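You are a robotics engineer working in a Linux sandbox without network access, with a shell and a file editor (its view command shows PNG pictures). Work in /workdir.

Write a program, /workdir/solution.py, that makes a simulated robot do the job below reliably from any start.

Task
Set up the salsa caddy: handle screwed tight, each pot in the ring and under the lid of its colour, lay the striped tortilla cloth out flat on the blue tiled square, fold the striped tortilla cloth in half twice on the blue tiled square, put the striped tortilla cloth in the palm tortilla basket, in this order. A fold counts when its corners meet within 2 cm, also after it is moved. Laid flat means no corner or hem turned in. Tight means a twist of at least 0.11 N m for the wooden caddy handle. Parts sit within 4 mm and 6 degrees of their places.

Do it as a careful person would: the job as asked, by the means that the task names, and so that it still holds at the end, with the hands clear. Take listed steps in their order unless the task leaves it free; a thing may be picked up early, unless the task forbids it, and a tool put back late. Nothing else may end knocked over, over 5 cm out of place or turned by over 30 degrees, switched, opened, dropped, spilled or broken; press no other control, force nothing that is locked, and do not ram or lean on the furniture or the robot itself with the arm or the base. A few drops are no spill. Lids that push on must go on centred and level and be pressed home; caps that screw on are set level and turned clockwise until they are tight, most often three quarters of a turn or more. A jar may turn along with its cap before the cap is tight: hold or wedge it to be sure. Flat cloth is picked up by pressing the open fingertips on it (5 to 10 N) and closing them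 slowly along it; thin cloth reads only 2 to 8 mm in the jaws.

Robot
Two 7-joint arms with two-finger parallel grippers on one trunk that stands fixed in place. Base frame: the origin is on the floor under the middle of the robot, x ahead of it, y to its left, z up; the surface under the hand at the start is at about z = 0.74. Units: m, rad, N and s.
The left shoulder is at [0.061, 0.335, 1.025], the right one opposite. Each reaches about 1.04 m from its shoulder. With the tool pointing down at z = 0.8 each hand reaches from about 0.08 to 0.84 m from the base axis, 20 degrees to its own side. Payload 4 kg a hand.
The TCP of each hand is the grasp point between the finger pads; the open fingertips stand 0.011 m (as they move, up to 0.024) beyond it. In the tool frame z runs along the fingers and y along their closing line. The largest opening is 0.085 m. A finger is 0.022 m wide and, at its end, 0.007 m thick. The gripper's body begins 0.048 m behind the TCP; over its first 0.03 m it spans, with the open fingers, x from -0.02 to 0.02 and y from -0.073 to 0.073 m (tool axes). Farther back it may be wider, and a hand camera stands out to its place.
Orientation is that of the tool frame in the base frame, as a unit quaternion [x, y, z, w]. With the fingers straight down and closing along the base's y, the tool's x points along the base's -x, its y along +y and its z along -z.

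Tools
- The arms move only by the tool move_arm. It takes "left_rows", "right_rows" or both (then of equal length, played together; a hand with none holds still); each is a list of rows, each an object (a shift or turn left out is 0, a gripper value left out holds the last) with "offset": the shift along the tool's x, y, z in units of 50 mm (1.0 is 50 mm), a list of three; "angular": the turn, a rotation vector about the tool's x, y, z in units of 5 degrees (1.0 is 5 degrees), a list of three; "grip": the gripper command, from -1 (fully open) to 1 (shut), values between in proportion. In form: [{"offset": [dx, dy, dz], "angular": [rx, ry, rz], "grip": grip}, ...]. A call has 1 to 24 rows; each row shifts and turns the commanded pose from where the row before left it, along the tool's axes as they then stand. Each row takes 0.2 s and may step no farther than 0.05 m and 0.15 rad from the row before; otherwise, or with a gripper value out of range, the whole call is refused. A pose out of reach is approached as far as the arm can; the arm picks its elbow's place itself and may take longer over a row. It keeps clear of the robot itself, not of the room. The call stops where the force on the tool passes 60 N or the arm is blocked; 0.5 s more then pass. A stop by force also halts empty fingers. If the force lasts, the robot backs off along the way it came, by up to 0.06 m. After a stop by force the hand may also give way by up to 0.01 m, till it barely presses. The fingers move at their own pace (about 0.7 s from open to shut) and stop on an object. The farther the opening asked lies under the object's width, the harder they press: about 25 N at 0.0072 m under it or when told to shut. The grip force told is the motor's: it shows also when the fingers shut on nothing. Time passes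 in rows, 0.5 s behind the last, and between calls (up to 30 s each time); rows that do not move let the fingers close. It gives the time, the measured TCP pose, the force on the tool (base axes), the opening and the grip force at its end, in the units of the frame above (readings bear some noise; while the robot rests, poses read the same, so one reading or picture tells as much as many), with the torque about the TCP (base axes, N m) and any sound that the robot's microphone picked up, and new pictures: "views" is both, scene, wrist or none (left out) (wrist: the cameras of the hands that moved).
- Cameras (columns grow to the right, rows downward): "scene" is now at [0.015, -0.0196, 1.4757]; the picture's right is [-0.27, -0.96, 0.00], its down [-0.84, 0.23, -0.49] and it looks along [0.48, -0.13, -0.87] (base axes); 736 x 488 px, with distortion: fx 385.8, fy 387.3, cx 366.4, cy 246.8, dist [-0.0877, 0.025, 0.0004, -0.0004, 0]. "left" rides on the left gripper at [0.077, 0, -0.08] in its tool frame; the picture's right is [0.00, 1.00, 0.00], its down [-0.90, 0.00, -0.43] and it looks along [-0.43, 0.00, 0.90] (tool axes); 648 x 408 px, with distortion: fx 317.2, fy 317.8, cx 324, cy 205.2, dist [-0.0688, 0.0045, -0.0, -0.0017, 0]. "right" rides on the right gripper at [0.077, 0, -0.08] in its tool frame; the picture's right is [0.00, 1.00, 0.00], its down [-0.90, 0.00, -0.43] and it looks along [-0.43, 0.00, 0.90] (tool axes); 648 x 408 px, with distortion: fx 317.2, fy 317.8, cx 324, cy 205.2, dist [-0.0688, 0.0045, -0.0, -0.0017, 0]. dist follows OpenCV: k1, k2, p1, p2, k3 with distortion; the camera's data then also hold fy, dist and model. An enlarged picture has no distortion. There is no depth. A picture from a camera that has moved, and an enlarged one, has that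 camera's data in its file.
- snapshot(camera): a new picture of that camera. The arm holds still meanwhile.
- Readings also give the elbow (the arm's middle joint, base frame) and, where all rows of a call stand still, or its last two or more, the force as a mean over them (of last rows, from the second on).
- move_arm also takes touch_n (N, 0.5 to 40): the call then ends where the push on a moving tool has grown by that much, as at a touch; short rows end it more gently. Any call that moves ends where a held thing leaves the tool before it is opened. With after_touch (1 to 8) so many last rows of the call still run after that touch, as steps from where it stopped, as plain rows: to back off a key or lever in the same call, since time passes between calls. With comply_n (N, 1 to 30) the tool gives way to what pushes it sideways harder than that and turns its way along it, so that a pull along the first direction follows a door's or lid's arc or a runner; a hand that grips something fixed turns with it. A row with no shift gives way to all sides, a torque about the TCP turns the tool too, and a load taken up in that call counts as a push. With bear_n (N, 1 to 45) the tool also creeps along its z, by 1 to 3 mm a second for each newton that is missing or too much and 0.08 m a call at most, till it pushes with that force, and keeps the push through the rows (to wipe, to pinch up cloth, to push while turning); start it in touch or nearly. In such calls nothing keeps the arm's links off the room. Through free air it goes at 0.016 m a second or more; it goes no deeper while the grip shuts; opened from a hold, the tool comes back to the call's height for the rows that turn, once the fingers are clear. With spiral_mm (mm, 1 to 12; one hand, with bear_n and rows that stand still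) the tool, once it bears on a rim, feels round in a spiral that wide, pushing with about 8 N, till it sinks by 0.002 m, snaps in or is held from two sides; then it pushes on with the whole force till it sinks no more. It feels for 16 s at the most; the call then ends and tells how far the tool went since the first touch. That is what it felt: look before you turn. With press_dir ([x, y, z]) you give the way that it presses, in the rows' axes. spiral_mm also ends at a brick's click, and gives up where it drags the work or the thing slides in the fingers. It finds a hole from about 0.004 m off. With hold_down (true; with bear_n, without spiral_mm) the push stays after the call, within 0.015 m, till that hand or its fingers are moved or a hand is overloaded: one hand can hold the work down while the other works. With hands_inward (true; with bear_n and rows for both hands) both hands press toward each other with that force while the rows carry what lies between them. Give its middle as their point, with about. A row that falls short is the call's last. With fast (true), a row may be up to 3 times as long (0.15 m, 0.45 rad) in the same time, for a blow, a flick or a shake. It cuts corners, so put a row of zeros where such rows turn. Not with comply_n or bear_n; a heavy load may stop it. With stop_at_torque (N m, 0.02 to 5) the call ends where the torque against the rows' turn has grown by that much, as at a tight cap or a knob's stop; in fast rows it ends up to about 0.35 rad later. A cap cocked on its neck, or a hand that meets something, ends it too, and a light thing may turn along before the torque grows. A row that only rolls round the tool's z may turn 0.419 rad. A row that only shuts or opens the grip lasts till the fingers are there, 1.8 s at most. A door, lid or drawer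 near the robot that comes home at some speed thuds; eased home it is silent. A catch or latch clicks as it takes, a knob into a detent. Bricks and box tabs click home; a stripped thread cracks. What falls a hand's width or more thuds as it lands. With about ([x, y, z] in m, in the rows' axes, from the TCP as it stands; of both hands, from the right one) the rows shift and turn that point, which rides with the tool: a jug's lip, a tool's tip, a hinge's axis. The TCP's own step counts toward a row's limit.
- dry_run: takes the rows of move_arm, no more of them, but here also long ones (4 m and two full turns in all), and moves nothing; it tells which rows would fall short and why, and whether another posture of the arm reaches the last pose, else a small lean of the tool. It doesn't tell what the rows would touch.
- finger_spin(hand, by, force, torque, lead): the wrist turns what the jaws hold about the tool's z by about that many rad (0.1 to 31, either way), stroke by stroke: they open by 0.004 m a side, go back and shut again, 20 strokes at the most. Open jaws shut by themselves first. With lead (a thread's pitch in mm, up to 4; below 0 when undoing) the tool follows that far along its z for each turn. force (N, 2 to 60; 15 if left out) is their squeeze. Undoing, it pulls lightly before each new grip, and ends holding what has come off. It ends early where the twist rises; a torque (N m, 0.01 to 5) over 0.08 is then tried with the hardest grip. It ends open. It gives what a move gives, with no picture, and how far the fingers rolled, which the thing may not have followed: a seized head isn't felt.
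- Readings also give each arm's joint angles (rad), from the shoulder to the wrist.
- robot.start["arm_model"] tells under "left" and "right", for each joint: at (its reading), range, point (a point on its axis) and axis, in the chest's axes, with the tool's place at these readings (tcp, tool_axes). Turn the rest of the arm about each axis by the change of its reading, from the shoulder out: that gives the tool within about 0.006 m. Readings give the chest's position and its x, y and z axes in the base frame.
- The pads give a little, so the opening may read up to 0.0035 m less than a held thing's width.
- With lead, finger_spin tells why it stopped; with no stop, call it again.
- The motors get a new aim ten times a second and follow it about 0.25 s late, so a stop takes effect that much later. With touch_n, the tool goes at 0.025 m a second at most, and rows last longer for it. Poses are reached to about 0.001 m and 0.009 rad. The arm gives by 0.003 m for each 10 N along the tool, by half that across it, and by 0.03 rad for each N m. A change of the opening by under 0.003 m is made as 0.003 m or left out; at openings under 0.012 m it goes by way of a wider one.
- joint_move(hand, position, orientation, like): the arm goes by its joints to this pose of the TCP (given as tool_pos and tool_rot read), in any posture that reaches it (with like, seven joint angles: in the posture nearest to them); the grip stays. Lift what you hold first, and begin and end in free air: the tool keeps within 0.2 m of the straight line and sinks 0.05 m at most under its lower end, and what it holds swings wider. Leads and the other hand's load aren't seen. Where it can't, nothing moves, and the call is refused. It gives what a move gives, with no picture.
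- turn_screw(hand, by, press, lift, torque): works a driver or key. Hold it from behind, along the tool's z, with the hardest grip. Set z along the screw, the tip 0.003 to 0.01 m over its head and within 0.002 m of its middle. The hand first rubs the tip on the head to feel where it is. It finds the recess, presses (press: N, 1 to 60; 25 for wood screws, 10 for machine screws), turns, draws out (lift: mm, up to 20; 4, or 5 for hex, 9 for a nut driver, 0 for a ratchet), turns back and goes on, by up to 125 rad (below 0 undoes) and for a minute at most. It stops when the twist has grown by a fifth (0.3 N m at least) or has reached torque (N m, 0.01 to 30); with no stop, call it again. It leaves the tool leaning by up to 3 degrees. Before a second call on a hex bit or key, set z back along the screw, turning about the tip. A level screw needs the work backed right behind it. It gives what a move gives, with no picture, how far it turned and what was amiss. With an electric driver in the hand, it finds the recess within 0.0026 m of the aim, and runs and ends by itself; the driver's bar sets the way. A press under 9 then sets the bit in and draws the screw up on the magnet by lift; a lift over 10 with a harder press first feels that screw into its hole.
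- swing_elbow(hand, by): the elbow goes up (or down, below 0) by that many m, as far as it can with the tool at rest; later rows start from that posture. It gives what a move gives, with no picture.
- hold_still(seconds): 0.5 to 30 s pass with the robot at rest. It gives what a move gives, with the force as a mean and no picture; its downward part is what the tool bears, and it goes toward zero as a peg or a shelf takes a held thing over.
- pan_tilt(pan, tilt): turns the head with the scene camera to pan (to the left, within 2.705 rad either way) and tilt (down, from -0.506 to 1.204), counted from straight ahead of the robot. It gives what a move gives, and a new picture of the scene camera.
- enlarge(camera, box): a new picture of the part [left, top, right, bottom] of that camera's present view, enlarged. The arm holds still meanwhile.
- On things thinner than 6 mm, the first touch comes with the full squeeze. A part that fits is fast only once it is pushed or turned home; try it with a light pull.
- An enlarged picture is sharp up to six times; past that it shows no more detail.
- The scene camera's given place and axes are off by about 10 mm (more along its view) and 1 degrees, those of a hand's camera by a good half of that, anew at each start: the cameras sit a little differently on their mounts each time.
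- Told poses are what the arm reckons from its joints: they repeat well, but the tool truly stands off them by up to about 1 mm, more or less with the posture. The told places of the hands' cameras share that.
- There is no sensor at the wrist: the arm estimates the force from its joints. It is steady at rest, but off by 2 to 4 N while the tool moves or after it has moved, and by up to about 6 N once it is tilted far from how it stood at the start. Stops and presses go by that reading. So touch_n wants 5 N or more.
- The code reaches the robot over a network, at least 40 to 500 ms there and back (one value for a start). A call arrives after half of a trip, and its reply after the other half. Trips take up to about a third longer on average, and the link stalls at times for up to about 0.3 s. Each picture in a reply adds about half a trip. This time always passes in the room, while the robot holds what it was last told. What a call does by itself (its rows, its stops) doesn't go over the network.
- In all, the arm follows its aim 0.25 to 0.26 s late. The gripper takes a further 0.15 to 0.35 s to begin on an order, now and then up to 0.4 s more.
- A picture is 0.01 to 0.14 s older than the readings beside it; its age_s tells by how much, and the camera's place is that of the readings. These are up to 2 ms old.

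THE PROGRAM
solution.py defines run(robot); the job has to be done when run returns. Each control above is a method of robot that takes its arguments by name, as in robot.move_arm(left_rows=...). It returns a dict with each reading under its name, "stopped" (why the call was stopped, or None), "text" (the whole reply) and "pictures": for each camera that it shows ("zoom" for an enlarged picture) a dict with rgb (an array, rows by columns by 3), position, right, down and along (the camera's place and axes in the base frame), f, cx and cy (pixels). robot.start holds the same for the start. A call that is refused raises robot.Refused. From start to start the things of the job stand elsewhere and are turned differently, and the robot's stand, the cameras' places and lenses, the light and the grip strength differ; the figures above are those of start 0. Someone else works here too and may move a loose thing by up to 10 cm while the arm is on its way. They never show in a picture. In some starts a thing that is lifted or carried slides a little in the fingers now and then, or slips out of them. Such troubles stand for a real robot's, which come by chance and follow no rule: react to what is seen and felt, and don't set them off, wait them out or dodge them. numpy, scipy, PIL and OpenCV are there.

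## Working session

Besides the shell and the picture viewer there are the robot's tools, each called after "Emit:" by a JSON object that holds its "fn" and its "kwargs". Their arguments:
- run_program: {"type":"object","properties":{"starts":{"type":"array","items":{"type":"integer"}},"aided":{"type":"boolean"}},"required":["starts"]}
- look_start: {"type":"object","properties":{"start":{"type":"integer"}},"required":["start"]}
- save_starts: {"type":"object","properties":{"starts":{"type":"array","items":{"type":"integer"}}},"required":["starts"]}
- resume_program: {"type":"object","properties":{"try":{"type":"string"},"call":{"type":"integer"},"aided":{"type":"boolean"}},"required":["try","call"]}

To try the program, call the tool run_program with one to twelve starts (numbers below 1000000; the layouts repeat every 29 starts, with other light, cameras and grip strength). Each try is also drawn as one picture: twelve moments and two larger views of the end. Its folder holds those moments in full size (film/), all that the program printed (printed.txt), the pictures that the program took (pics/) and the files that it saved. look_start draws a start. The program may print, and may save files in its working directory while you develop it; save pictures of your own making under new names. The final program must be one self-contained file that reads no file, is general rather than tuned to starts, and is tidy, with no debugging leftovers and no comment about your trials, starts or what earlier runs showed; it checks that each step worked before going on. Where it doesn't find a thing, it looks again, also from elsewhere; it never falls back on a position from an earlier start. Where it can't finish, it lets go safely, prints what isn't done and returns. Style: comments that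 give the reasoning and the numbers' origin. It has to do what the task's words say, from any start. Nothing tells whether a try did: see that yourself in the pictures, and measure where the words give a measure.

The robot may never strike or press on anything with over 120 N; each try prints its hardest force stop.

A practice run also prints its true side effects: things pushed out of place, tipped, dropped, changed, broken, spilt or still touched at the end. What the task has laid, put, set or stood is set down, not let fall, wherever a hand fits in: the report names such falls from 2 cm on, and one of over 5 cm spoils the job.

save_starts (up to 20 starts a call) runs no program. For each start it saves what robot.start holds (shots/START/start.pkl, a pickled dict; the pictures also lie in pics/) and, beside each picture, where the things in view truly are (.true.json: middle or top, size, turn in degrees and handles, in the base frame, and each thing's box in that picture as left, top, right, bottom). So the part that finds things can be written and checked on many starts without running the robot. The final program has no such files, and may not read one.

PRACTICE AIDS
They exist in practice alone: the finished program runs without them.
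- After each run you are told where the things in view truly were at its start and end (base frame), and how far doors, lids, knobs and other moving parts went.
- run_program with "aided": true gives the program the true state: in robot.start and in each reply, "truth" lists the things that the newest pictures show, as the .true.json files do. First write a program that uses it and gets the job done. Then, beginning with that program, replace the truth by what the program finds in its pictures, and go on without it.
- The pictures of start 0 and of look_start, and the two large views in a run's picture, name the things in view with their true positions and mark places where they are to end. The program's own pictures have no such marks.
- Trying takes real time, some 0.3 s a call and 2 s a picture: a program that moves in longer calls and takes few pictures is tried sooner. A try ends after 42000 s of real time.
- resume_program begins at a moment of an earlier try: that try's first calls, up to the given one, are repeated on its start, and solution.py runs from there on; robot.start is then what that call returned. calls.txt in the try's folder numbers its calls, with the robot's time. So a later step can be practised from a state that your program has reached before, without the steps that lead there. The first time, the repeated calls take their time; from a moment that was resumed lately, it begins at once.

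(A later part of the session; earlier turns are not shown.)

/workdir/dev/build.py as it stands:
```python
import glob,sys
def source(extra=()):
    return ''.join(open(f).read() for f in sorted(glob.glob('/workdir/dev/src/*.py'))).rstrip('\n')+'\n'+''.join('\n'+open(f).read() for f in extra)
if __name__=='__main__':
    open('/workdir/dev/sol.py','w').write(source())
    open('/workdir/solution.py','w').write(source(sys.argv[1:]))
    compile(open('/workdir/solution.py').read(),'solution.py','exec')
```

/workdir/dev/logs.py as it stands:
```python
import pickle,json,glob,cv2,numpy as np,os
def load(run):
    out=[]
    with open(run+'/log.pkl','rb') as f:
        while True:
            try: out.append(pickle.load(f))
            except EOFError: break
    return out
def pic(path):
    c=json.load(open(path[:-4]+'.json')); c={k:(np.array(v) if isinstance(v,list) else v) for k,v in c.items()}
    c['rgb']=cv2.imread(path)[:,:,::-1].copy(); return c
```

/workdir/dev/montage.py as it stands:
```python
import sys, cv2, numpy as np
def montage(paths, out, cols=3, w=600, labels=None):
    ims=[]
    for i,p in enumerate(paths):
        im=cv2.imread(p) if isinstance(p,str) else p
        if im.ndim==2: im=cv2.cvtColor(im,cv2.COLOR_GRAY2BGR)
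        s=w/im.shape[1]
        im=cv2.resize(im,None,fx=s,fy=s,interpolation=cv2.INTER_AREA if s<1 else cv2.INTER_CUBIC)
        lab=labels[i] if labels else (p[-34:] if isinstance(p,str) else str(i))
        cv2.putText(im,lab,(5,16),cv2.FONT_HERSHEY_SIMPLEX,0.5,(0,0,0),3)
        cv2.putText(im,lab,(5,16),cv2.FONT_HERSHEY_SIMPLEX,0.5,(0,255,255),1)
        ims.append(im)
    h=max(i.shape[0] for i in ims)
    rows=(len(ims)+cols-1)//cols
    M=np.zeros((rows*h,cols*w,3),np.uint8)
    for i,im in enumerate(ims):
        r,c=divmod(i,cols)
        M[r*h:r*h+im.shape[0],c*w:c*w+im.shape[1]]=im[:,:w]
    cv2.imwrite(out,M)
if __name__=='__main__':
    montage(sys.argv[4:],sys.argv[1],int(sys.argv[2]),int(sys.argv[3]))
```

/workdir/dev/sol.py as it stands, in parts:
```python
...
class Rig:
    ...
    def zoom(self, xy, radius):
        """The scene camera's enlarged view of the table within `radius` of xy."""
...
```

View /workdir/view/a.png

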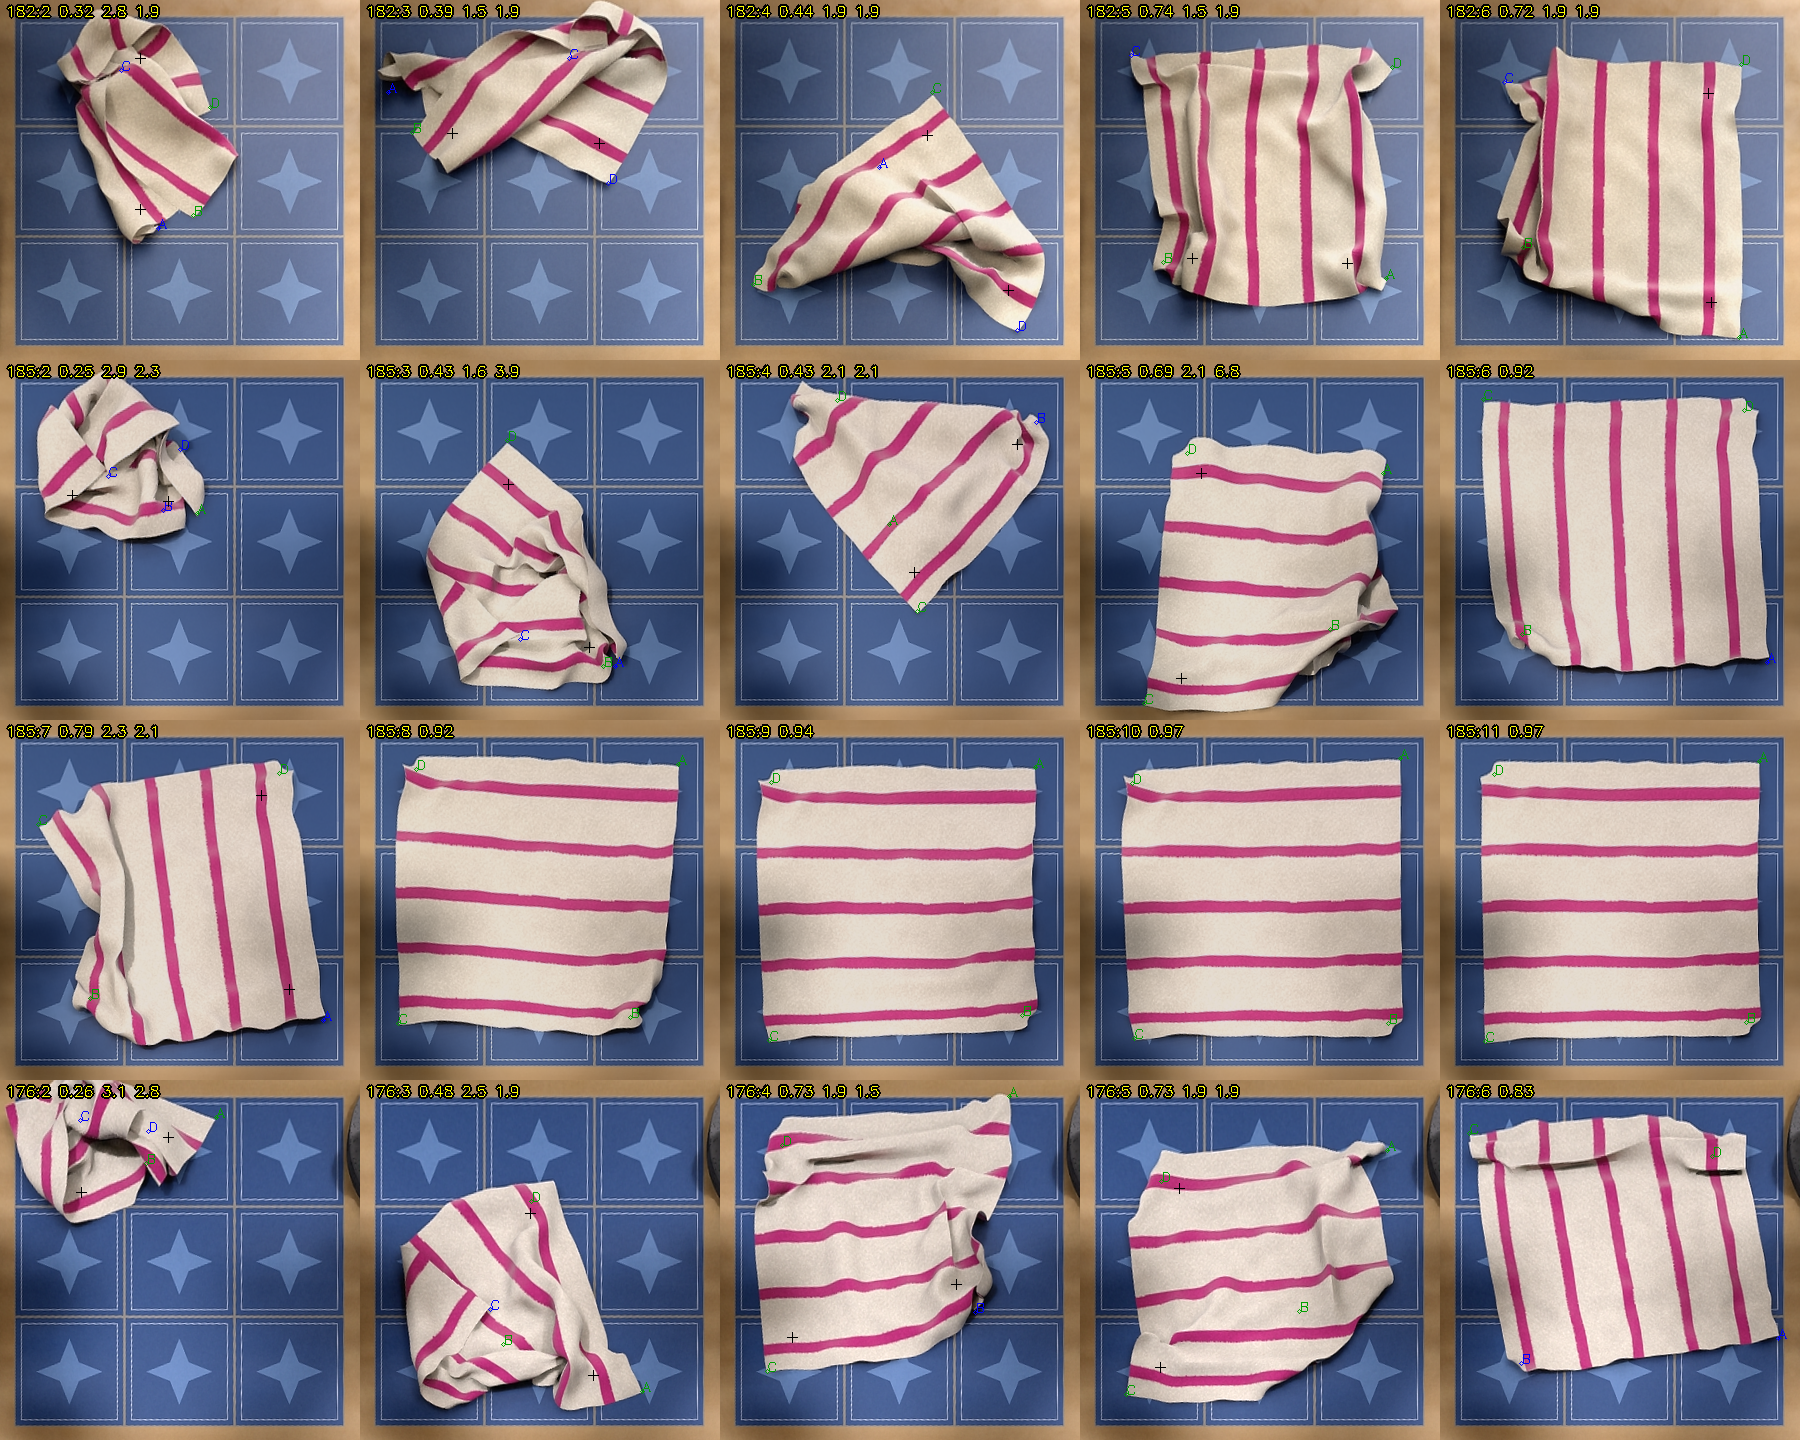

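```bash
cd /workdir/runs; for d in 05[0-9]_start76 06[0-5]_start76 06[7-9]* 07[01]*; do echo $d $(ls $d/pics | sed 's/.*_//' | sort | uniq -c | tr '\n' ' '); done; cd ../dev; for f in w1 w2 w3 w4 w5; do echo "## $f"; cat $f.py | cut -c1-220; done | head -150
```

```text
056_start76
057_start76
058_start76
059_start76
060_start76
061_start76
062_start76
063_start76
064_start76 1 scene.json 1 scene.png 11 zoom.json 11 zoom.png
065_start76 1 scene.json 1 scene.png 40 zoom.json 40 zoom.png
067_start98 1 scene.json 1 scene.png 15 zoom.json 15 zoom.png
068_start98 2 right.json 2 right.png 1 scene.json 1 scene.png 6 zoom.json 6 zoom.png
069_start98 1 scene.json 1 scene.png 8 zoom.json 8 zoom.png
070_start98 1 scene.json 1 scene.png 9 zoom.json 9 zoom.png
071_start98 1 scene.json 1 scene.png 8 zoom.json 8 zoom.png
## w1
def tipnote(rig,sq,tag,h):
    rig.call('enlarge',camera=h,box=[174,130,474,408])
    note(tag,(sq.local(rig.pos(h))*1e3).round(),(np.c_[sq.local(own()),own()[:,2]-TABLE]*1000).round().astype(int).tolist())
def run(robot):
    rig,sq=resumed(robot)
    try:
        c=ClothJob(rig,sq,np.array(TRUTH['stone caddy base']['centre'][:2]))
        s=c.look(); c.look_at_basket(); note_sheet(c,s)
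        for force,off,L in OPS:
            n=np.argmax(s.blunt); corner,d=s.corners[n],s.blunt[n]; far=s.corners[(n+2)%4]; u=unit(far-corner)
            if d<.008: break
            P=np.array([s.ends[n]+off*u,far-.03*u])
            routes=[[station(*(P+x*u)[::o]) for x in (0,L)] for o in (1,-1)]
            pair,route=max(((Pair(rig,c.blocks,r),r) for r in routes if abs(r[0][2])<1.9),key=lambda p:p[0].margin)
            h=min(HANDS,key=lambda h:dist(pair.stand(route[0])[1][h][0],corner))
            pair.come_down(.005); tipnote(rig,sq,'down',h)
            pair.slide(route[1],force); tipnote(rig,sq,'in',h)
            pair.slide(route[0],force); tipnote(rig,sq,'out',h)
            pair.leave(); s=c.look(); note_sheet(c,s)
    except Exception: log(_tb.format_exc())
OPS=[(10,0,.04),(20,0,.04),(32,0,.04)]
## w2
def tipnote(rig,sq,tag,h):
    rig.call('enlarge',camera=h,box=[174,130,474,408])
    note(tag,(sq.local(rig.pos(h))*1e3).round(),rig.opening(h),rig.force(h),(np.c_[sq.local(own()),own()[:,2]-TABLE]*1000).round().astype(int).tolist())
def turn_over(self,pair,way):
    rig,span=self.rig,pair.place[3]; way=-way
    pair.come_down(); pair.pinch(pair.place)
    hang=np.hypot(CLOTH,CLOTH-span)
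    pair.lift(0.16,stations(self.spot,span,[(-0.04*way,hang+0.02)])[0])
    pair.glide(stations(self.spot,span,[(way*x,z) for x,z in [(-0.19,hang-0.008)]+LAY_WHOLE[:3]+[(.1,.03)]]))
    pair.let_go(PINCH)
def closeup(rig,sq,p,h,yaw):
    rig.go(h,within_reach(h,above(p-.11*toward(yaw),.2),pointing_down(yaw),CAMERA_AT),opening=OPEN)
    v=rig.snap(h); q=v.project(above(p,.008)[None])[0]
    rig.call('enlarge',camera=h,box=[int(q[0]-65),int(q[1]-55),int(q[0]+65),int(q[1]+55)])
def run(robot):
    rig,sq=resumed(robot)
    try:
        c=ClothJob(rig,sq,np.array(TRUTH['stone caddy base']['centre'][:2]))
        s=c.look(); c.look_at_basket(); note_sheet(c,s)
        C=s.corners; a,b=C[2],C[3]; u=unit(b-a); inward=toward(heading(u)+np.pi/2)
        places=[a+.022*u+.031*inward,b-.045*u+.031*inward]
        turn_over(c,*c.plan_spread(places,inward))
        s=c.look(); note_sheet(c,s)
        n=np.argmin(np.linalg.norm(s.corners-own()[1,:2],axis=1)); h='left' if n<2 else 'right'
        for yaw in (np.pi-.8,np.pi+.8): closeup(rig,sq,s.ends[n],h,yaw)
        c.stand_back()
    except Exception: log(_tb.format_exc())
## w3
def tipnote(rig,sq,tag,h):
    rig.call('enlarge',camera=h,box=[174,130,474,408])
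    note(tag,(sq.local(rig.pos(h))*1e3).round(),rig.opening(h),rig.force(h),(np.c_[sq.local(own()),own()[:,2]-TABLE]*1000).round().astype(int).tolist())
def turn_over(self,pair,way):
    rig,span=self.rig,pair.place[3]; way=-way
    pair.come_down(); pair.pinch(pair.place)
    hang=np.hypot(CLOTH,CLOTH-span)
    pair.lift(0.16,stations(self.spot,span,[(-0.04*way,hang+0.02)])[0])
    pair.glide(stations(self.spot,span,[(way*x,z) for x,z in [(-0.19,hang-0.008)]+LAY_WHOLE[:3]+[(.1,.03)]]))
    pair.let_go(PINCH)
def closeup(rig,sq,p,h,yaw):
    rig.go(h,within_reach(h,above(p-.11*toward(yaw),.2),pointing_down(yaw),CAMERA_AT),opening=OPEN)
    v=rig.snap(h); q=v.project(above(p,.008)[None])[0]
    rig.call('enlarge',camera=h,box=[int(q[0]-65),int(q[1]-55),int(q[0]+65),int(q[1]+55)])
def run(robot):
    rig,sq=resumed(robot)
    try:
        c=ClothJob(rig,sq,np.array(TRUTH['stone caddy base']['centre'][:2]))
        s=c.look(); c.look_at_basket(); note_sheet(c,s)
        C=s.corners; a,b=C[2],C[3]; u=unit(b-a); inward=toward(heading(u)+np.pi/2)
        places=[a+.022*u+.031*inward,b-.045*u+.031*inward]
        turn_over(c,*c.plan_spread(places,inward))
        s=c.look(); note_sheet(c,s)
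        for hgt,back in OPS:
            n=np.argmin(np.linalg.norm(s.corners-own()[1,:2],axis=1)); corner,d=s.corners[n],s.blunt[n]
            if d<.008: break
            u=unit(s.ends[n]-corner); hold=corner+.18*unit(u+unit(s.centre-corner))
            way=(2*d-back,hgt),(d,.012),(-.012,.008)
            routes=[[station(*[corner+a*u,hold][::o],z) for a,z in way] for o in (1,-1)]
            pair,route,(h,o)=max(((Pair(rig,c.blocks,r),r,hs) for r,hs in zip(routes,(HANDS,HANDS[::-1])) if abs(r[0][2])<1.9),key=lambda p:p[0].margin)
            pair.come_down(.05); tipnote(rig,sq,'down',h)
            rig.move(Leg({h:None},opening=(.05,0),rows=8),Leg({h:None},rows=2)); tipnote(rig,sq,'shut',h)
            pinch(rig,{o:pair.stand(route[0])[1][o]},10)
            with contextlib.suppress(Slipped): pair.glide(route[1:],.08)
            tipnote(rig,sq,'pulled',h)
            pair.let_go(PINCH); s=c.look(); note_sheet(c,s)
    except Exception: log(_tb.format_exc())
OPS=[(.008,0),(.008,.004)]
## w4
def tipnote(rig,sq,tag,h):
    rig.call('enlarge',camera=h,box=[174,130,474,408])
    note(tag,(sq.local(rig.pos(h))*1e3).round(),rig.opening(h),rig.force(h),(np.c_[sq.local(own()),own()[:,2]-TABLE]*1000).round().astype(int).tolist())
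def turn_over(self,pair,way):
    rig,span=self.rig,pair.place[3]; way=-way
    pair.come_down(); pair.pinch(pair.place)
    hang=np.hypot(CLOTH,CLOTH-span)
    pair.lift(0.16,stations(self.spot,span,[(-0.04*way,hang+0.02)])[0])
    pair.glide(stations(self.spot,span,[(way*x,z) for x,z in [(-0.19,hang-0.008)]+LAY_WHOLE[:3]+[(.1,.03)]]))
    pair.let_go(PINCH)
def closeup(rig,sq,p,h,yaw):
    rig.go(h,within_reach(h,above(p-.11*toward(yaw),.2),pointing_down(yaw),CAMERA_AT),opening=OPEN)
    v=rig.snap(h); q=v.project(above(p,.008)[None])[0]
    rig.call('enlarge',camera=h,box=[int(q[0]-65),int(q[1]-55),int(q[0]+65),int(q[1]+55)])
def run(robot):
    rig,sq=resumed(robot)
    try:
        c=ClothJob(rig,sq,np.array(TRUTH['stone caddy base']['centre'][:2]))
        s=c.look(); c.look_at_basket(); note_sheet(c,s)
        C=s.corners; a,b=C[2],C[3]; u=unit(b-a); inward=toward(heading(u)+np.pi/2)
        places=[a+.022*u+.031*inward,b-.045*u+.031*inward]
        turn_over(c,*c.plan_spread(places,inward))
        s=c.look(); note_sheet(c,s)
        for theta,other in OPS:
            n,m=(np.argmin(np.linalg.norm(s.corners-own()[i,:2],axis=1)) for i in (1,other)); corner,d=s.corners[n],s.blunt[n]
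            if d<.008: break
            e=unit(s.corners[m]-corner); nin=unit(s.corners[(2*n-m)%4]-corner); u=unit(e+nin)
            hold=corner+.21*e+.008*nin
            h,o=HANDS if abs(station(corner,hold)[2])<1.6 else HANDS[::-1]
            if abs(e[0])>.9: h,o=HANDS if (corner[0]>hold[0])==(corner[1]<0) else HANDS[::-1]
            best=lambda hand,xy,yaw:min((yaw,yaw+np.pi),key=lambda a:abs(wrist_turn(hand,xy,a)))
            yaw,yo=best(h,corner,heading(u)+np.pi/2),best(o,hold,heading(e))
            def at(along,z,lean,opening,shift=0):
                return {h:tips_at(h,corner+shift*e+(along-opening/2*np.cos(lean))*u,z+opening/2*np.sin(lean),yaw,lean*np.cross(UP,np.append(u,0)))}
            z=.004+.007*np.sin(theta)
            rig.move(Leg({**at(2*d+.016,.17,theta,.04),o:tips_at(o,hold,.17,yo)}),Leg({h:None},opening=.04),Leg({o:None},opening=.005),
                     Leg({**at(2*d+.016,.03,theta,.04),o:tips_at(o,hold,.03,yo)}),Leg({**at(2*d+.016,z,theta,.04),o:tips_at(o,hold,.003,yo)},.08))
            press(rig,[o],12); tipnote(rig,sq,'down',h)
            rig.move(Leg(at(d+.004,z,theta,.04),.04)); tipnote(rig,sq,'in',h)
            rig.move(Leg(at(d+.004,z,theta,0),opening=(.04,0),rows=8),Leg({h:None},rows=2)); tipnote(rig,sq,'shut',h)
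            with contextlib.suppress(Slipped):
                rig.move(Leg(at(d,.008,0,0),.15)); tipnote(rig,sq,'up',h)
                rig.move(Leg(at(.015,.008,0,0,-.03),.03))
            tipnote(rig,sq,'pulled',h)
            rig.move(Leg({h:None},opening=.03,rows=3),Leg({x:rig.raised(x,.2) for x in HANDS},.15))
            s=c.look(); note_sheet(c,s)
    except Exception: log(_tb.format_exc())
OPS=[(.6,0)]
## w5
def tipnote(rig,sq,tag,h):
    rig.call('enlarge',camera=h,box=[174,130,474,408])
    note(tag,(sq.local(rig.pos(h))*1e3).round(),rig.opening(h),rig.force(h),(np.c_[sq.local(own()),own()[:,2]-TABLE]*1000).round().astype(int).tolist())
def turn_over(self,pair,way):
    rig,span=self.rig,pair.place[3]; way=-way
    pair.come_down(); pair.pinch(pair.place)
    hang=np.hypot(CLOTH,CLOTH-span)
    pair.lift(0.16,stations(self.spot,span,[(-0.04*way,hang+0.02)])[0])
    pair.glide(stations(self.spot,span,[(way*x,z) for x,z in [(-0.19,hang-0.008)]+LAY_WHOLE[:3]+[(.1,.03)]]))
    pair.let_go(PINCH)
def closeup(rig,sq,p,h,yaw):ls: cannot access '056_start76/pics': No such file or directory
ls: cannot access '057_start76/pics': No such file or directory
ls: cannot access '058_start76/pics': No such file or directory
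ls: cannot access '059_start76/pics': No such file or directory
ls: cannot access '060_start76/pics': No such file or directory
ls: cannot access '061_start76/pics': No such file or directory
ls: cannot access '062_start76/pics': No such file or directory
ls: cannot access '063_start76/pics': No such file or directory
```

```bash
cd /workdir/dev; python3 - <<'EOF'
import glob,cv2
from common import montage
P=sorted(glob.glob('../runs/068_start98/pics/*zoom.png'))[-2:]+sorted(glob.glob('../runs/070_start98/pics/*zoom.png'))[-6:-1]+sorted(glob.glob('../runs/071_start98/pics/*zoom.png'))[-5:]
ims=[cv2.resize(cv2.imread(p),(470,470)) for p in P]
montage(ims,'../view/a.png',4,470,[p[8:11]+p[-13:-9] for p in P])
EOF
sed -n 14,60p w5.py | cut -c1-200; grep -v '^  #' ../runs/071_start98/out.txt | cut -c1-200 | tail -8;  grep -v '^  #' ../runs/070_start98/out.txt | cut -c1-200 | tail -7
```

```text
    rig.call('enlarge',camera=h,box=[int(q[0]-65),int(q[1]-55),int(q[0]+65),int(q[1]+55)])
def run(robot):
    rig,sq=resumed(robot)
    try:
        c=ClothJob(rig,sq,np.array(TRUTH['stone caddy base']['centre'][:2]))
        s=c.look(); c.look_at_basket(); note_sheet(c,s)
        for which,other,light,hard,k in OPS:
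            n,m=(np.argmin(np.linalg.norm(s.corners-own()[i,:2],axis=1)) for i in (which,other)); corner,d=s.corners[n],s.blunt[n]
            if d<.007: continue
            e=unit(s.corners[m]-corner); nin=unit(s.corners[(2*n-m)%4]-corner)
            P=corner+k*d*(e+nin); Q=[corner+(.2+x)*e+.014*nin for x in np.linspace(0,2.8*d+.025,4)]
            routes=[[station(*[P,q][::o]) for q in Q] for o in (1,-1)]
            pair,route,(h,o)=max(((Pair(rig,c.blocks,r),r,hs) for r,hs in zip(routes,(HANDS,HANDS[::-1])) if abs(r[0][2])<1.9),key=lambda p:p[0].margin)
            pair.come_down(.005); press(rig,HANDS,light); press(rig,[o],hard); tipnote(rig,sq,'down',h)
            for r in route[1:]:
                rig.move(Leg(level_with(rig,{o:pair.stand(r)[1][o]}),.03),bear_n=hard); tipnote(rig,sq,'pull',h); pair.place=r
            pair.leave(); s=c.look(); note_sheet(c,s)
    except Exception: log(_tb.format_exc())
OPS=[(1,0,8,30,1.1)]
NOTE basket 0.2451 [0.4999 0.3539] -0.0698
NOTE look 1 open 0.95 sides [280. 289. 290. 290.] blunt [ 2. 18.  1. 10.] 0.96 [[-164, -151, 1], [-129, 114, 1], [132, 145, 1], [113, -135, 1]]
NOTE pair [ 0.4269  0.0618 -0.0733  0.1806  0.004   0.    ] (0, 0) 0.015
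NOTE down [-133.  121.] 0.0048 [-1.82 -1.92  7.5 ] [[-164, -151, 1], [-128, 113, 0], [132, 145, 1], [113, -135, 1]]
NOTE pull [-132.  118.] 0.0044 [-0.4 -5.8  6.3] [[-156, -162, 1], [-128, 110, 0], [128, 145, 1], [113, -135, 1]]
NOTE pull [-133.  118.] 0.0048 [-0.6 -6.6  4.4] [[-146, -200, 1], [-132, 74, 0], [98, 138, 1], [116, -137, 1]]
NOTE pull [-134.  120.] 0.0048 [-1.3 -4.9  4.6] [[-149, -204, 1], [-164, 33, 1], [69, 131, 1], [116, -142, 1]]
NOTE look 2 open 0.90 sides [269. 269. 294. 292.] blunt [ 2. 18. 23. 16.] 0.9 [[-148, -204, 1], [-169, 26, 1], [64, 128, 1], [113, -146, 1]]
  File "solution.py", line 1915, in run
    rig.move(Leg({h:None},opening=.03,rows=3),Leg({x:rig.raised(x,.2) for x in HANDS},.15))
    ~~~~~~~~^^^^^^^^^^^^^^^^^^^^^^^^^^^^^^^^^^^^^^^^^^^^^^^^^^^^^^^^^^^^^^^^^^^^^^^^^^^^^^^
  File "solution.py", line 448, in move
    raise FellShort("a pose was out of reach")
<run_path>.FellShort: a pose was out of reach
```

View /workdir/view/a.png

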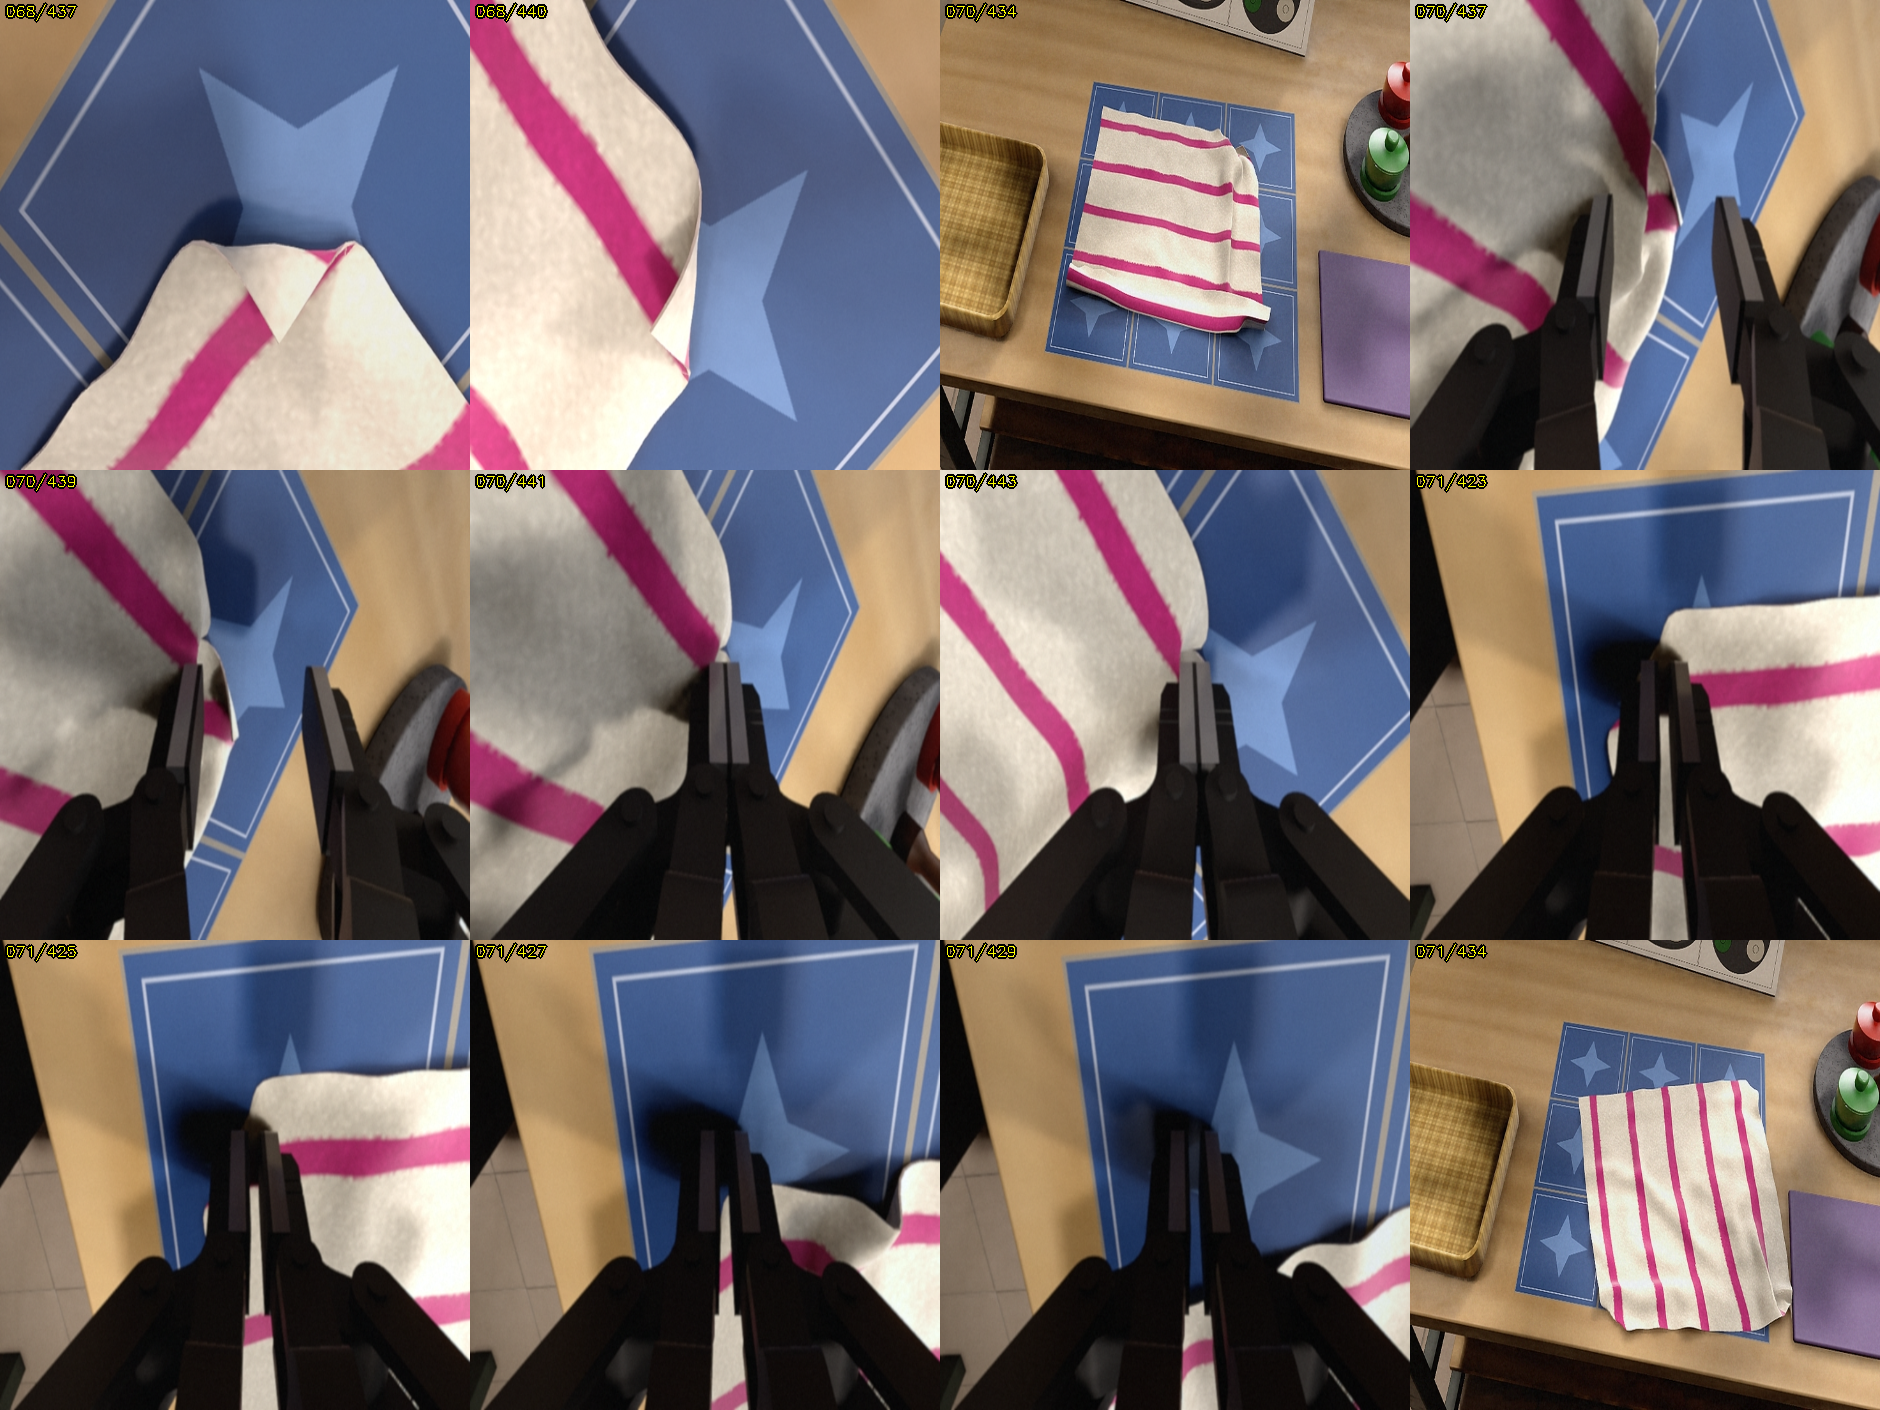

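```bash
cd /workdir/dev; ls -lt --time-style=+%d_%H:%M z*.py w*.py | awk '{print $6,$7}' | tr '\n' ' '; echo; for d in ../runs/05[0-9]_start76 ../runs/06[0-5]_start76 ../runs/06[7-9]* ; do echo "## $d $(stat -c %y $d/out.txt | cut -c9-16)"; grep "NOTE look" $d/out.txt | sed 's/sides.*blunt//; s/\[\[.*//; s/NOTE look//' | tr '\n' ';' | cut -c1-500; echo; done
```

```text
04_04:45 z8.py 04_00:11 w5.py 04_00:04 w4.py 03_23:57 w3.py 03_23:56 zz.py 03_23:53 w2.py 03_23:19 w1.py 03_21:02 z18.py 03_20:31 z17.py 03_17:49 z16.py 03_17:27 z15.py 03_17:06 z14.py 03_16:57 z13.py 03_16:49 z12.py 03_06:47 z11.py 03_06:42 z10.py 03_06:36 z8r.py 03_06:22 z9.py 03_05:10 z7.py 03_04:56 z6.py 03_04:43 z5.py 03_04:30 z4.py 03_03:49 z1.py 03_03:34 z3.py 03_03:14 z2.py 
## ../runs/056_start76 03 13:14
 1 open 0.97  [ 5.  3.  3. 28.] 0.98 ; 2 None 0.31 ;

## ../runs/057_start76 03 16:36
 1 open 0.97  [ 4.  3.  3. 28.] 0.98 ; 2 open 0.88  [ 2.  8.  5. 20.] 0.89 ;

## ../runs/058_start76 03 16:50
 1 open 0.97  [ 4.  3.  3. 28.] 0.98 ; 2 None 0.3 ;

## ../runs/059_start76 03 16:57

## ../runs/060_start76 03 17:01
 1 open 0.97  [ 4.  3.  3. 28.] 0.98 ;

## ../runs/061_start76 03 17:08
 1 open 0.97  [ 4.  3.  3. 28.] 0.98 ; 2 open 0.95  [ 3. 28.  3. 28.] 0.96 ; 3 open 0.79  [ 3. 12.  9. 41.] 0.8 ;

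## ../runs/062_start76 03 17:30
 1 open 0.97  [ 4.  3.  3. 28.] 0.98 ; 2 open 0.88  [ 4. 12.  3.  5.] 0.89 ; 3 open 0.88  [ 4. 12.  3.  6.] 0.89 ;

## ../runs/063_start76 03 17:51
 1 open 0.97  [ 4.  3.  4. 28.] 0.98 ; 2 open 0.90  [ 1.  6.  0. 29.] 0.91 ;

## ../runs/064_start76 03 20:59
 1 open 0.97  [ 5.  4.  4. 28.] 0.98 ; 2 open 0.07  [ 1. 14.  8.  3.] 0.29 ; 3 open 0.06  [1. 8. 0. 7.] 0.3 ;

## ../runs/065_start76 03 21:52
 1 open 0.97  [ 5.  4.  3. 28.] 0.98 ; 2 open 0.80  [ 3.  3. 28.  5.] 0.79 ; 3 open 0.86  [ 6.  4. 28.  1.] 0.87 ; 4 open 0.86  [ 6.  4. 28.  1.] 0.87 ; 5 open 0.86  [ 5. 30.  4.  4.] 0.88 ; 6 open 0.86  [ 5. 30.  4.  4.] 0.88 ; 7 open 0.72  [27.  4.  3.  2.] 0.73 ; 8 open 0.66  [ 0. 31.  5.  7.] 0.65 ; 9 open 0.85  [21.  7.  6.  3.] 0.85 ; 10 open 0.94  [ 2. 28.  4. 24.] 0.92 ; 11 open 0.93  [ 2. 27.  4. 28.] 0.92 ; 12 open 0.93  [ 2. 27.  4. 27.] 0.92 ; 13 open 0.80  [ 4.  8.  2. 29.] 0.81 ; 1

## ../runs/067_start98 03 23:51
 1 open 0.95  [ 2. 18.  1. 10.] 0.96 ; 2 open 0.95  [ 2. 19.  2.  9.] 0.94 ; 3 open 0.96  [ 3. 19.  1.  8.] 0.96 ; 4 open 0.96  [ 2. 18.  2.  8.] 0.96 ;

## ../runs/068_start98 03 23:56
 1 open 0.95  [ 2. 18.  1. 10.] 0.96 ; 2 open 0.87  [ 1.  4.  0. 16.] 0.87 ;

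## ../runs/069_start98 04 00:01
 1 open 0.95  [ 2. 18.  1. 10.] 0.96 ; 2 open 0.87  [ 0.  3.  2. 17.] 0.87 ; 3 open 0.78  [ 2. 11.  3.  5.] 0.78 ;
```

```bash
cd /workdir/dev; python3 - <<'EOF'
import glob,cv2
from common import montage
P=sorted(glob.glob('../runs/069_start98/pics/*zoom.png'))[-5:]
ims=[cv2.resize(cv2.imread(p),(380,380)) for p in P]
montage(ims,'../view/a.png',5,380,[p[8:11]+p[-13:-9] for p in P])
EOF
grep -v '^  #' ../runs/069_start98/out.txt | cut -c1-200 | tail -8; for f in z12 z15 z16; do echo "## $f"; cut -c1-170 $f.py | head -32; done
```

```text
NOTE lifted [0.002, 0.002]
NOTE look 2 open 0.87 sides [260. 289. 265. 282.] blunt [ 0.  3.  2. 17.] 0.87 [[-103, -130, 2], [106, -102, 17], [135, 164, 4], [-107, 153, 2]]
NOTE pair [ 0.6398 -0.0031  0.6485  0.1467  0.008   0.    ] (0, 0) 0.015
NOTE down [118. -91.] 0.05 [-0.8  0.  -0.7] [[-103, -129, 2], [106, -102, 17], [135, 164, 4], [-107, 153, 2]]
NOTE shut [118. -91.] 0.0 [-0.93 -0.46 -1.  ] [[-103, -130, 2], [115, -100, 3], [135, 164, 4], [-107, 153, 2]]
NOTE pinch [0.0015] [43.4]
NOTE pulled [ 140. -132.] 0.0 [-1.7  0.6 -0.6] [[-63, -122, 2], [114, -101, 19], [135, 134, 3], [-90, 154, 3]]
NOTE look 3 open 0.78 sides [259. 291. 233. 260.] blunt [ 2. 11.  3.  5.] 0.78 [[-71, -127, 2], [118, -104, 19], [147, 144, 4], [-91, 155, 2]]
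## z12
def run(robot):
    rig,sq=resumed(robot)
    try:
        c=ClothJob(rig,sq,np.array(TRUTH['stone caddy base']['centre'][:2]))
        s=c.look(); c.look_at_basket(); note_sheet(c,s)
        for kind,a,b,force in OPS:
            n=np.argmax(s.blunt); corner,d=s.corners[n],s.blunt[n]; u=unit(s.centre-corner)
            if d<.008: break
            anchor=corner+.3*u
            P=[corner+(k*d+m)*u for k,m in (a,b)]
            routes=[[station(*[p,anchor][::o]) for p in P] for o in (1,-1)]
            pair,end=max(((Pair(rig,c.blocks,r),r[1]) for r in routes if abs(r[0][2])<1.9),key=lambda p:p[0].margin)
            pair.come_down(GAP)
            if kind=='slide': pair.slide(end,force)
            else:
                press(rig,HANDS,5); h=min(HANDS,key=lambda h:dist(rig.pos(h),corner)); pos,rot=pair.stand(end)[1][h]
                z=rig.pos(h)[2]+force/1e3
                rig.move(Leg({h:rig.shifted(h,force/1e3*UP)}),Leg({h:(np.append(pos[:2],z),rot)},.04)); pair.place=end
            if WATCH:
                for hgt,op in ((.004,None),(.04,None),(.1,None),(.1,.06)):
                    if hgt>.004: pair.glide([altered(pair.place,height=hgt)],.2,op)
                    [rig.call('enlarge',camera=h,box=[174,130,474,408]) for h in HANDS]
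            pair.leave(); s=c.look(); note_sheet(c,s)
    except Exception: log(_tb.format_exc())
## z15
def run(robot):
    rig,sq=resumed(robot)
    try:
        c=ClothJob(rig,sq,np.array(TRUTH['stone caddy base']['centre'][:2]))
        s=c.look(); c.look_at_basket(); note_sheet(c,s)
        for back,hgt in OPS:
            n=np.argmax(s.blunt); corner,d=s.corners[n],s.blunt[n]; u=unit(s.centre-corner)
            if d<.008: break
            anchor=corner+.33*u
            P=[corner+(2*d-back)*u,corner+d*u,corner-.015*u]
            routes=[[station(*[p,anchor][::o]) for p in P] for o in (1,-1)]
            pair,route=max(((Pair(rig,c.blocks,r),r) for r in routes if abs(r[0][2])<1.9),key=lambda p:p[0].margin)
            h=min(HANDS,key=lambda h:dist(pair.stand(route[0])[1][h][0],corner)); o=[x for x in HANDS if x!=h][0]
            pair.glide([altered(pair.place, height=.19), altered(pair.place, height=0.03)], 0.2, PINCH)
            rig.move(Leg({o:pair.stand(route[0])[1][o]},.08),Leg({h:pair.stand(altered(route[0],height=hgt))[1][h]},.08))
            press(rig,[o],9)
            rig.call('enlarge',camera=h,box=[174,130,474,408])
            rig.move(Leg({h:None},opening=(PINCH,0),rows=8),Leg({h:None},rows=2)); note('tip',rig.opening(h))
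            rig.call('enlarge',camera=h,box=[174,130,474,408])
            try:
                rig.move(Leg({h:pair.stand(altered(route[1],height=.03))[1][h]},.04)); rig.call('enlarge',camera=h,box=[174,130,474,408])
                rig.move(Leg({h:pair.stand(altered(route[2],height=.012))[1][h]},.04)); rig.call('enlarge',camera=h,box=[174,130,474,408])
            except Slipped: log('NOTE slipped')
            rig.move(Leg({h:None},opening=PINCH,rows=4))
            pair.place=route[2]; pair.leave(); s=c.look(); note_sheet(c,s)
    except Exception: log(_tb.format_exc())
OPS=[(.004,.007),(.004,.007)]
## z16
def run(robot):
    rig,sq=resumed(robot)
    try:
        c=ClothJob(rig,sq,np.array(TRUTH['stone caddy base']['centre'][:2]))
        s=c.look(); c.look_at_basket(); note_sheet(c,s)
        if FLIP:
            mark,places,inward=max(s.handholds(),key=lambda h:h[0])
            pair,way=c.plan_spread(places,inward); c.spread(pair,-way); s=c.look(); note_sheet(c,s)
        for k,m,force,gap in OPS:
            n=np.argmax(s.blunt); corner,d=s.corners[n],s.blunt[n]; u=unit(s.centre-corner)
            if d<.008: break
            p=corner+(k*d+m)*u
            A=[corner+.24*u,corner+(.24+2*d+.02)*u]
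            routes=[[station(*[p,a][::o]) for a in A] for o in (1,-1)]
            pair,route=max(((Pair(rig,c.blocks,r),r) for r in routes if abs(r[0][2])<1.9),key=lambda p:p[0].margin)
            poses=pair.stand(route[0])[1]
            h=min(HANDS,key=lambda h:dist(poses[h][0],corner)); o=[x for x in HANDS if x!=h][0]
            rig.move(Leg({h:None},opening=gap),Leg({o:None},opening=PINCH))
            pair.come_down(None)
            pinch(rig,{o:poses[o]})
            press(rig,[h],force); rig.move(Leg({h:None},rows=3),bear_n=force,hold_down=True)
            rig.call('enlarge',camera=h,box=[174,130,474,408])
            try:
                for share in (.33,.67,1):
                    rig.move(Leg({o:pair.stand(altered(route[0]+share*(route[1]-route[0]),height=.006))[1][o]},.03)); rig.call('enlarge',camera=h,box=[174,130,474,408])
                    log('NOTE presser',rig.force(h),rig.pos(h))
            except Slipped: log('NOTE slipped')
            rig.move(Leg({o:None},opening=PINCH,rows=4))
            pair.place=route[1]; pair.leave(); s=c.look(); note_sheet(c,s)
    except Exception: log(_tb.format_exc())
```

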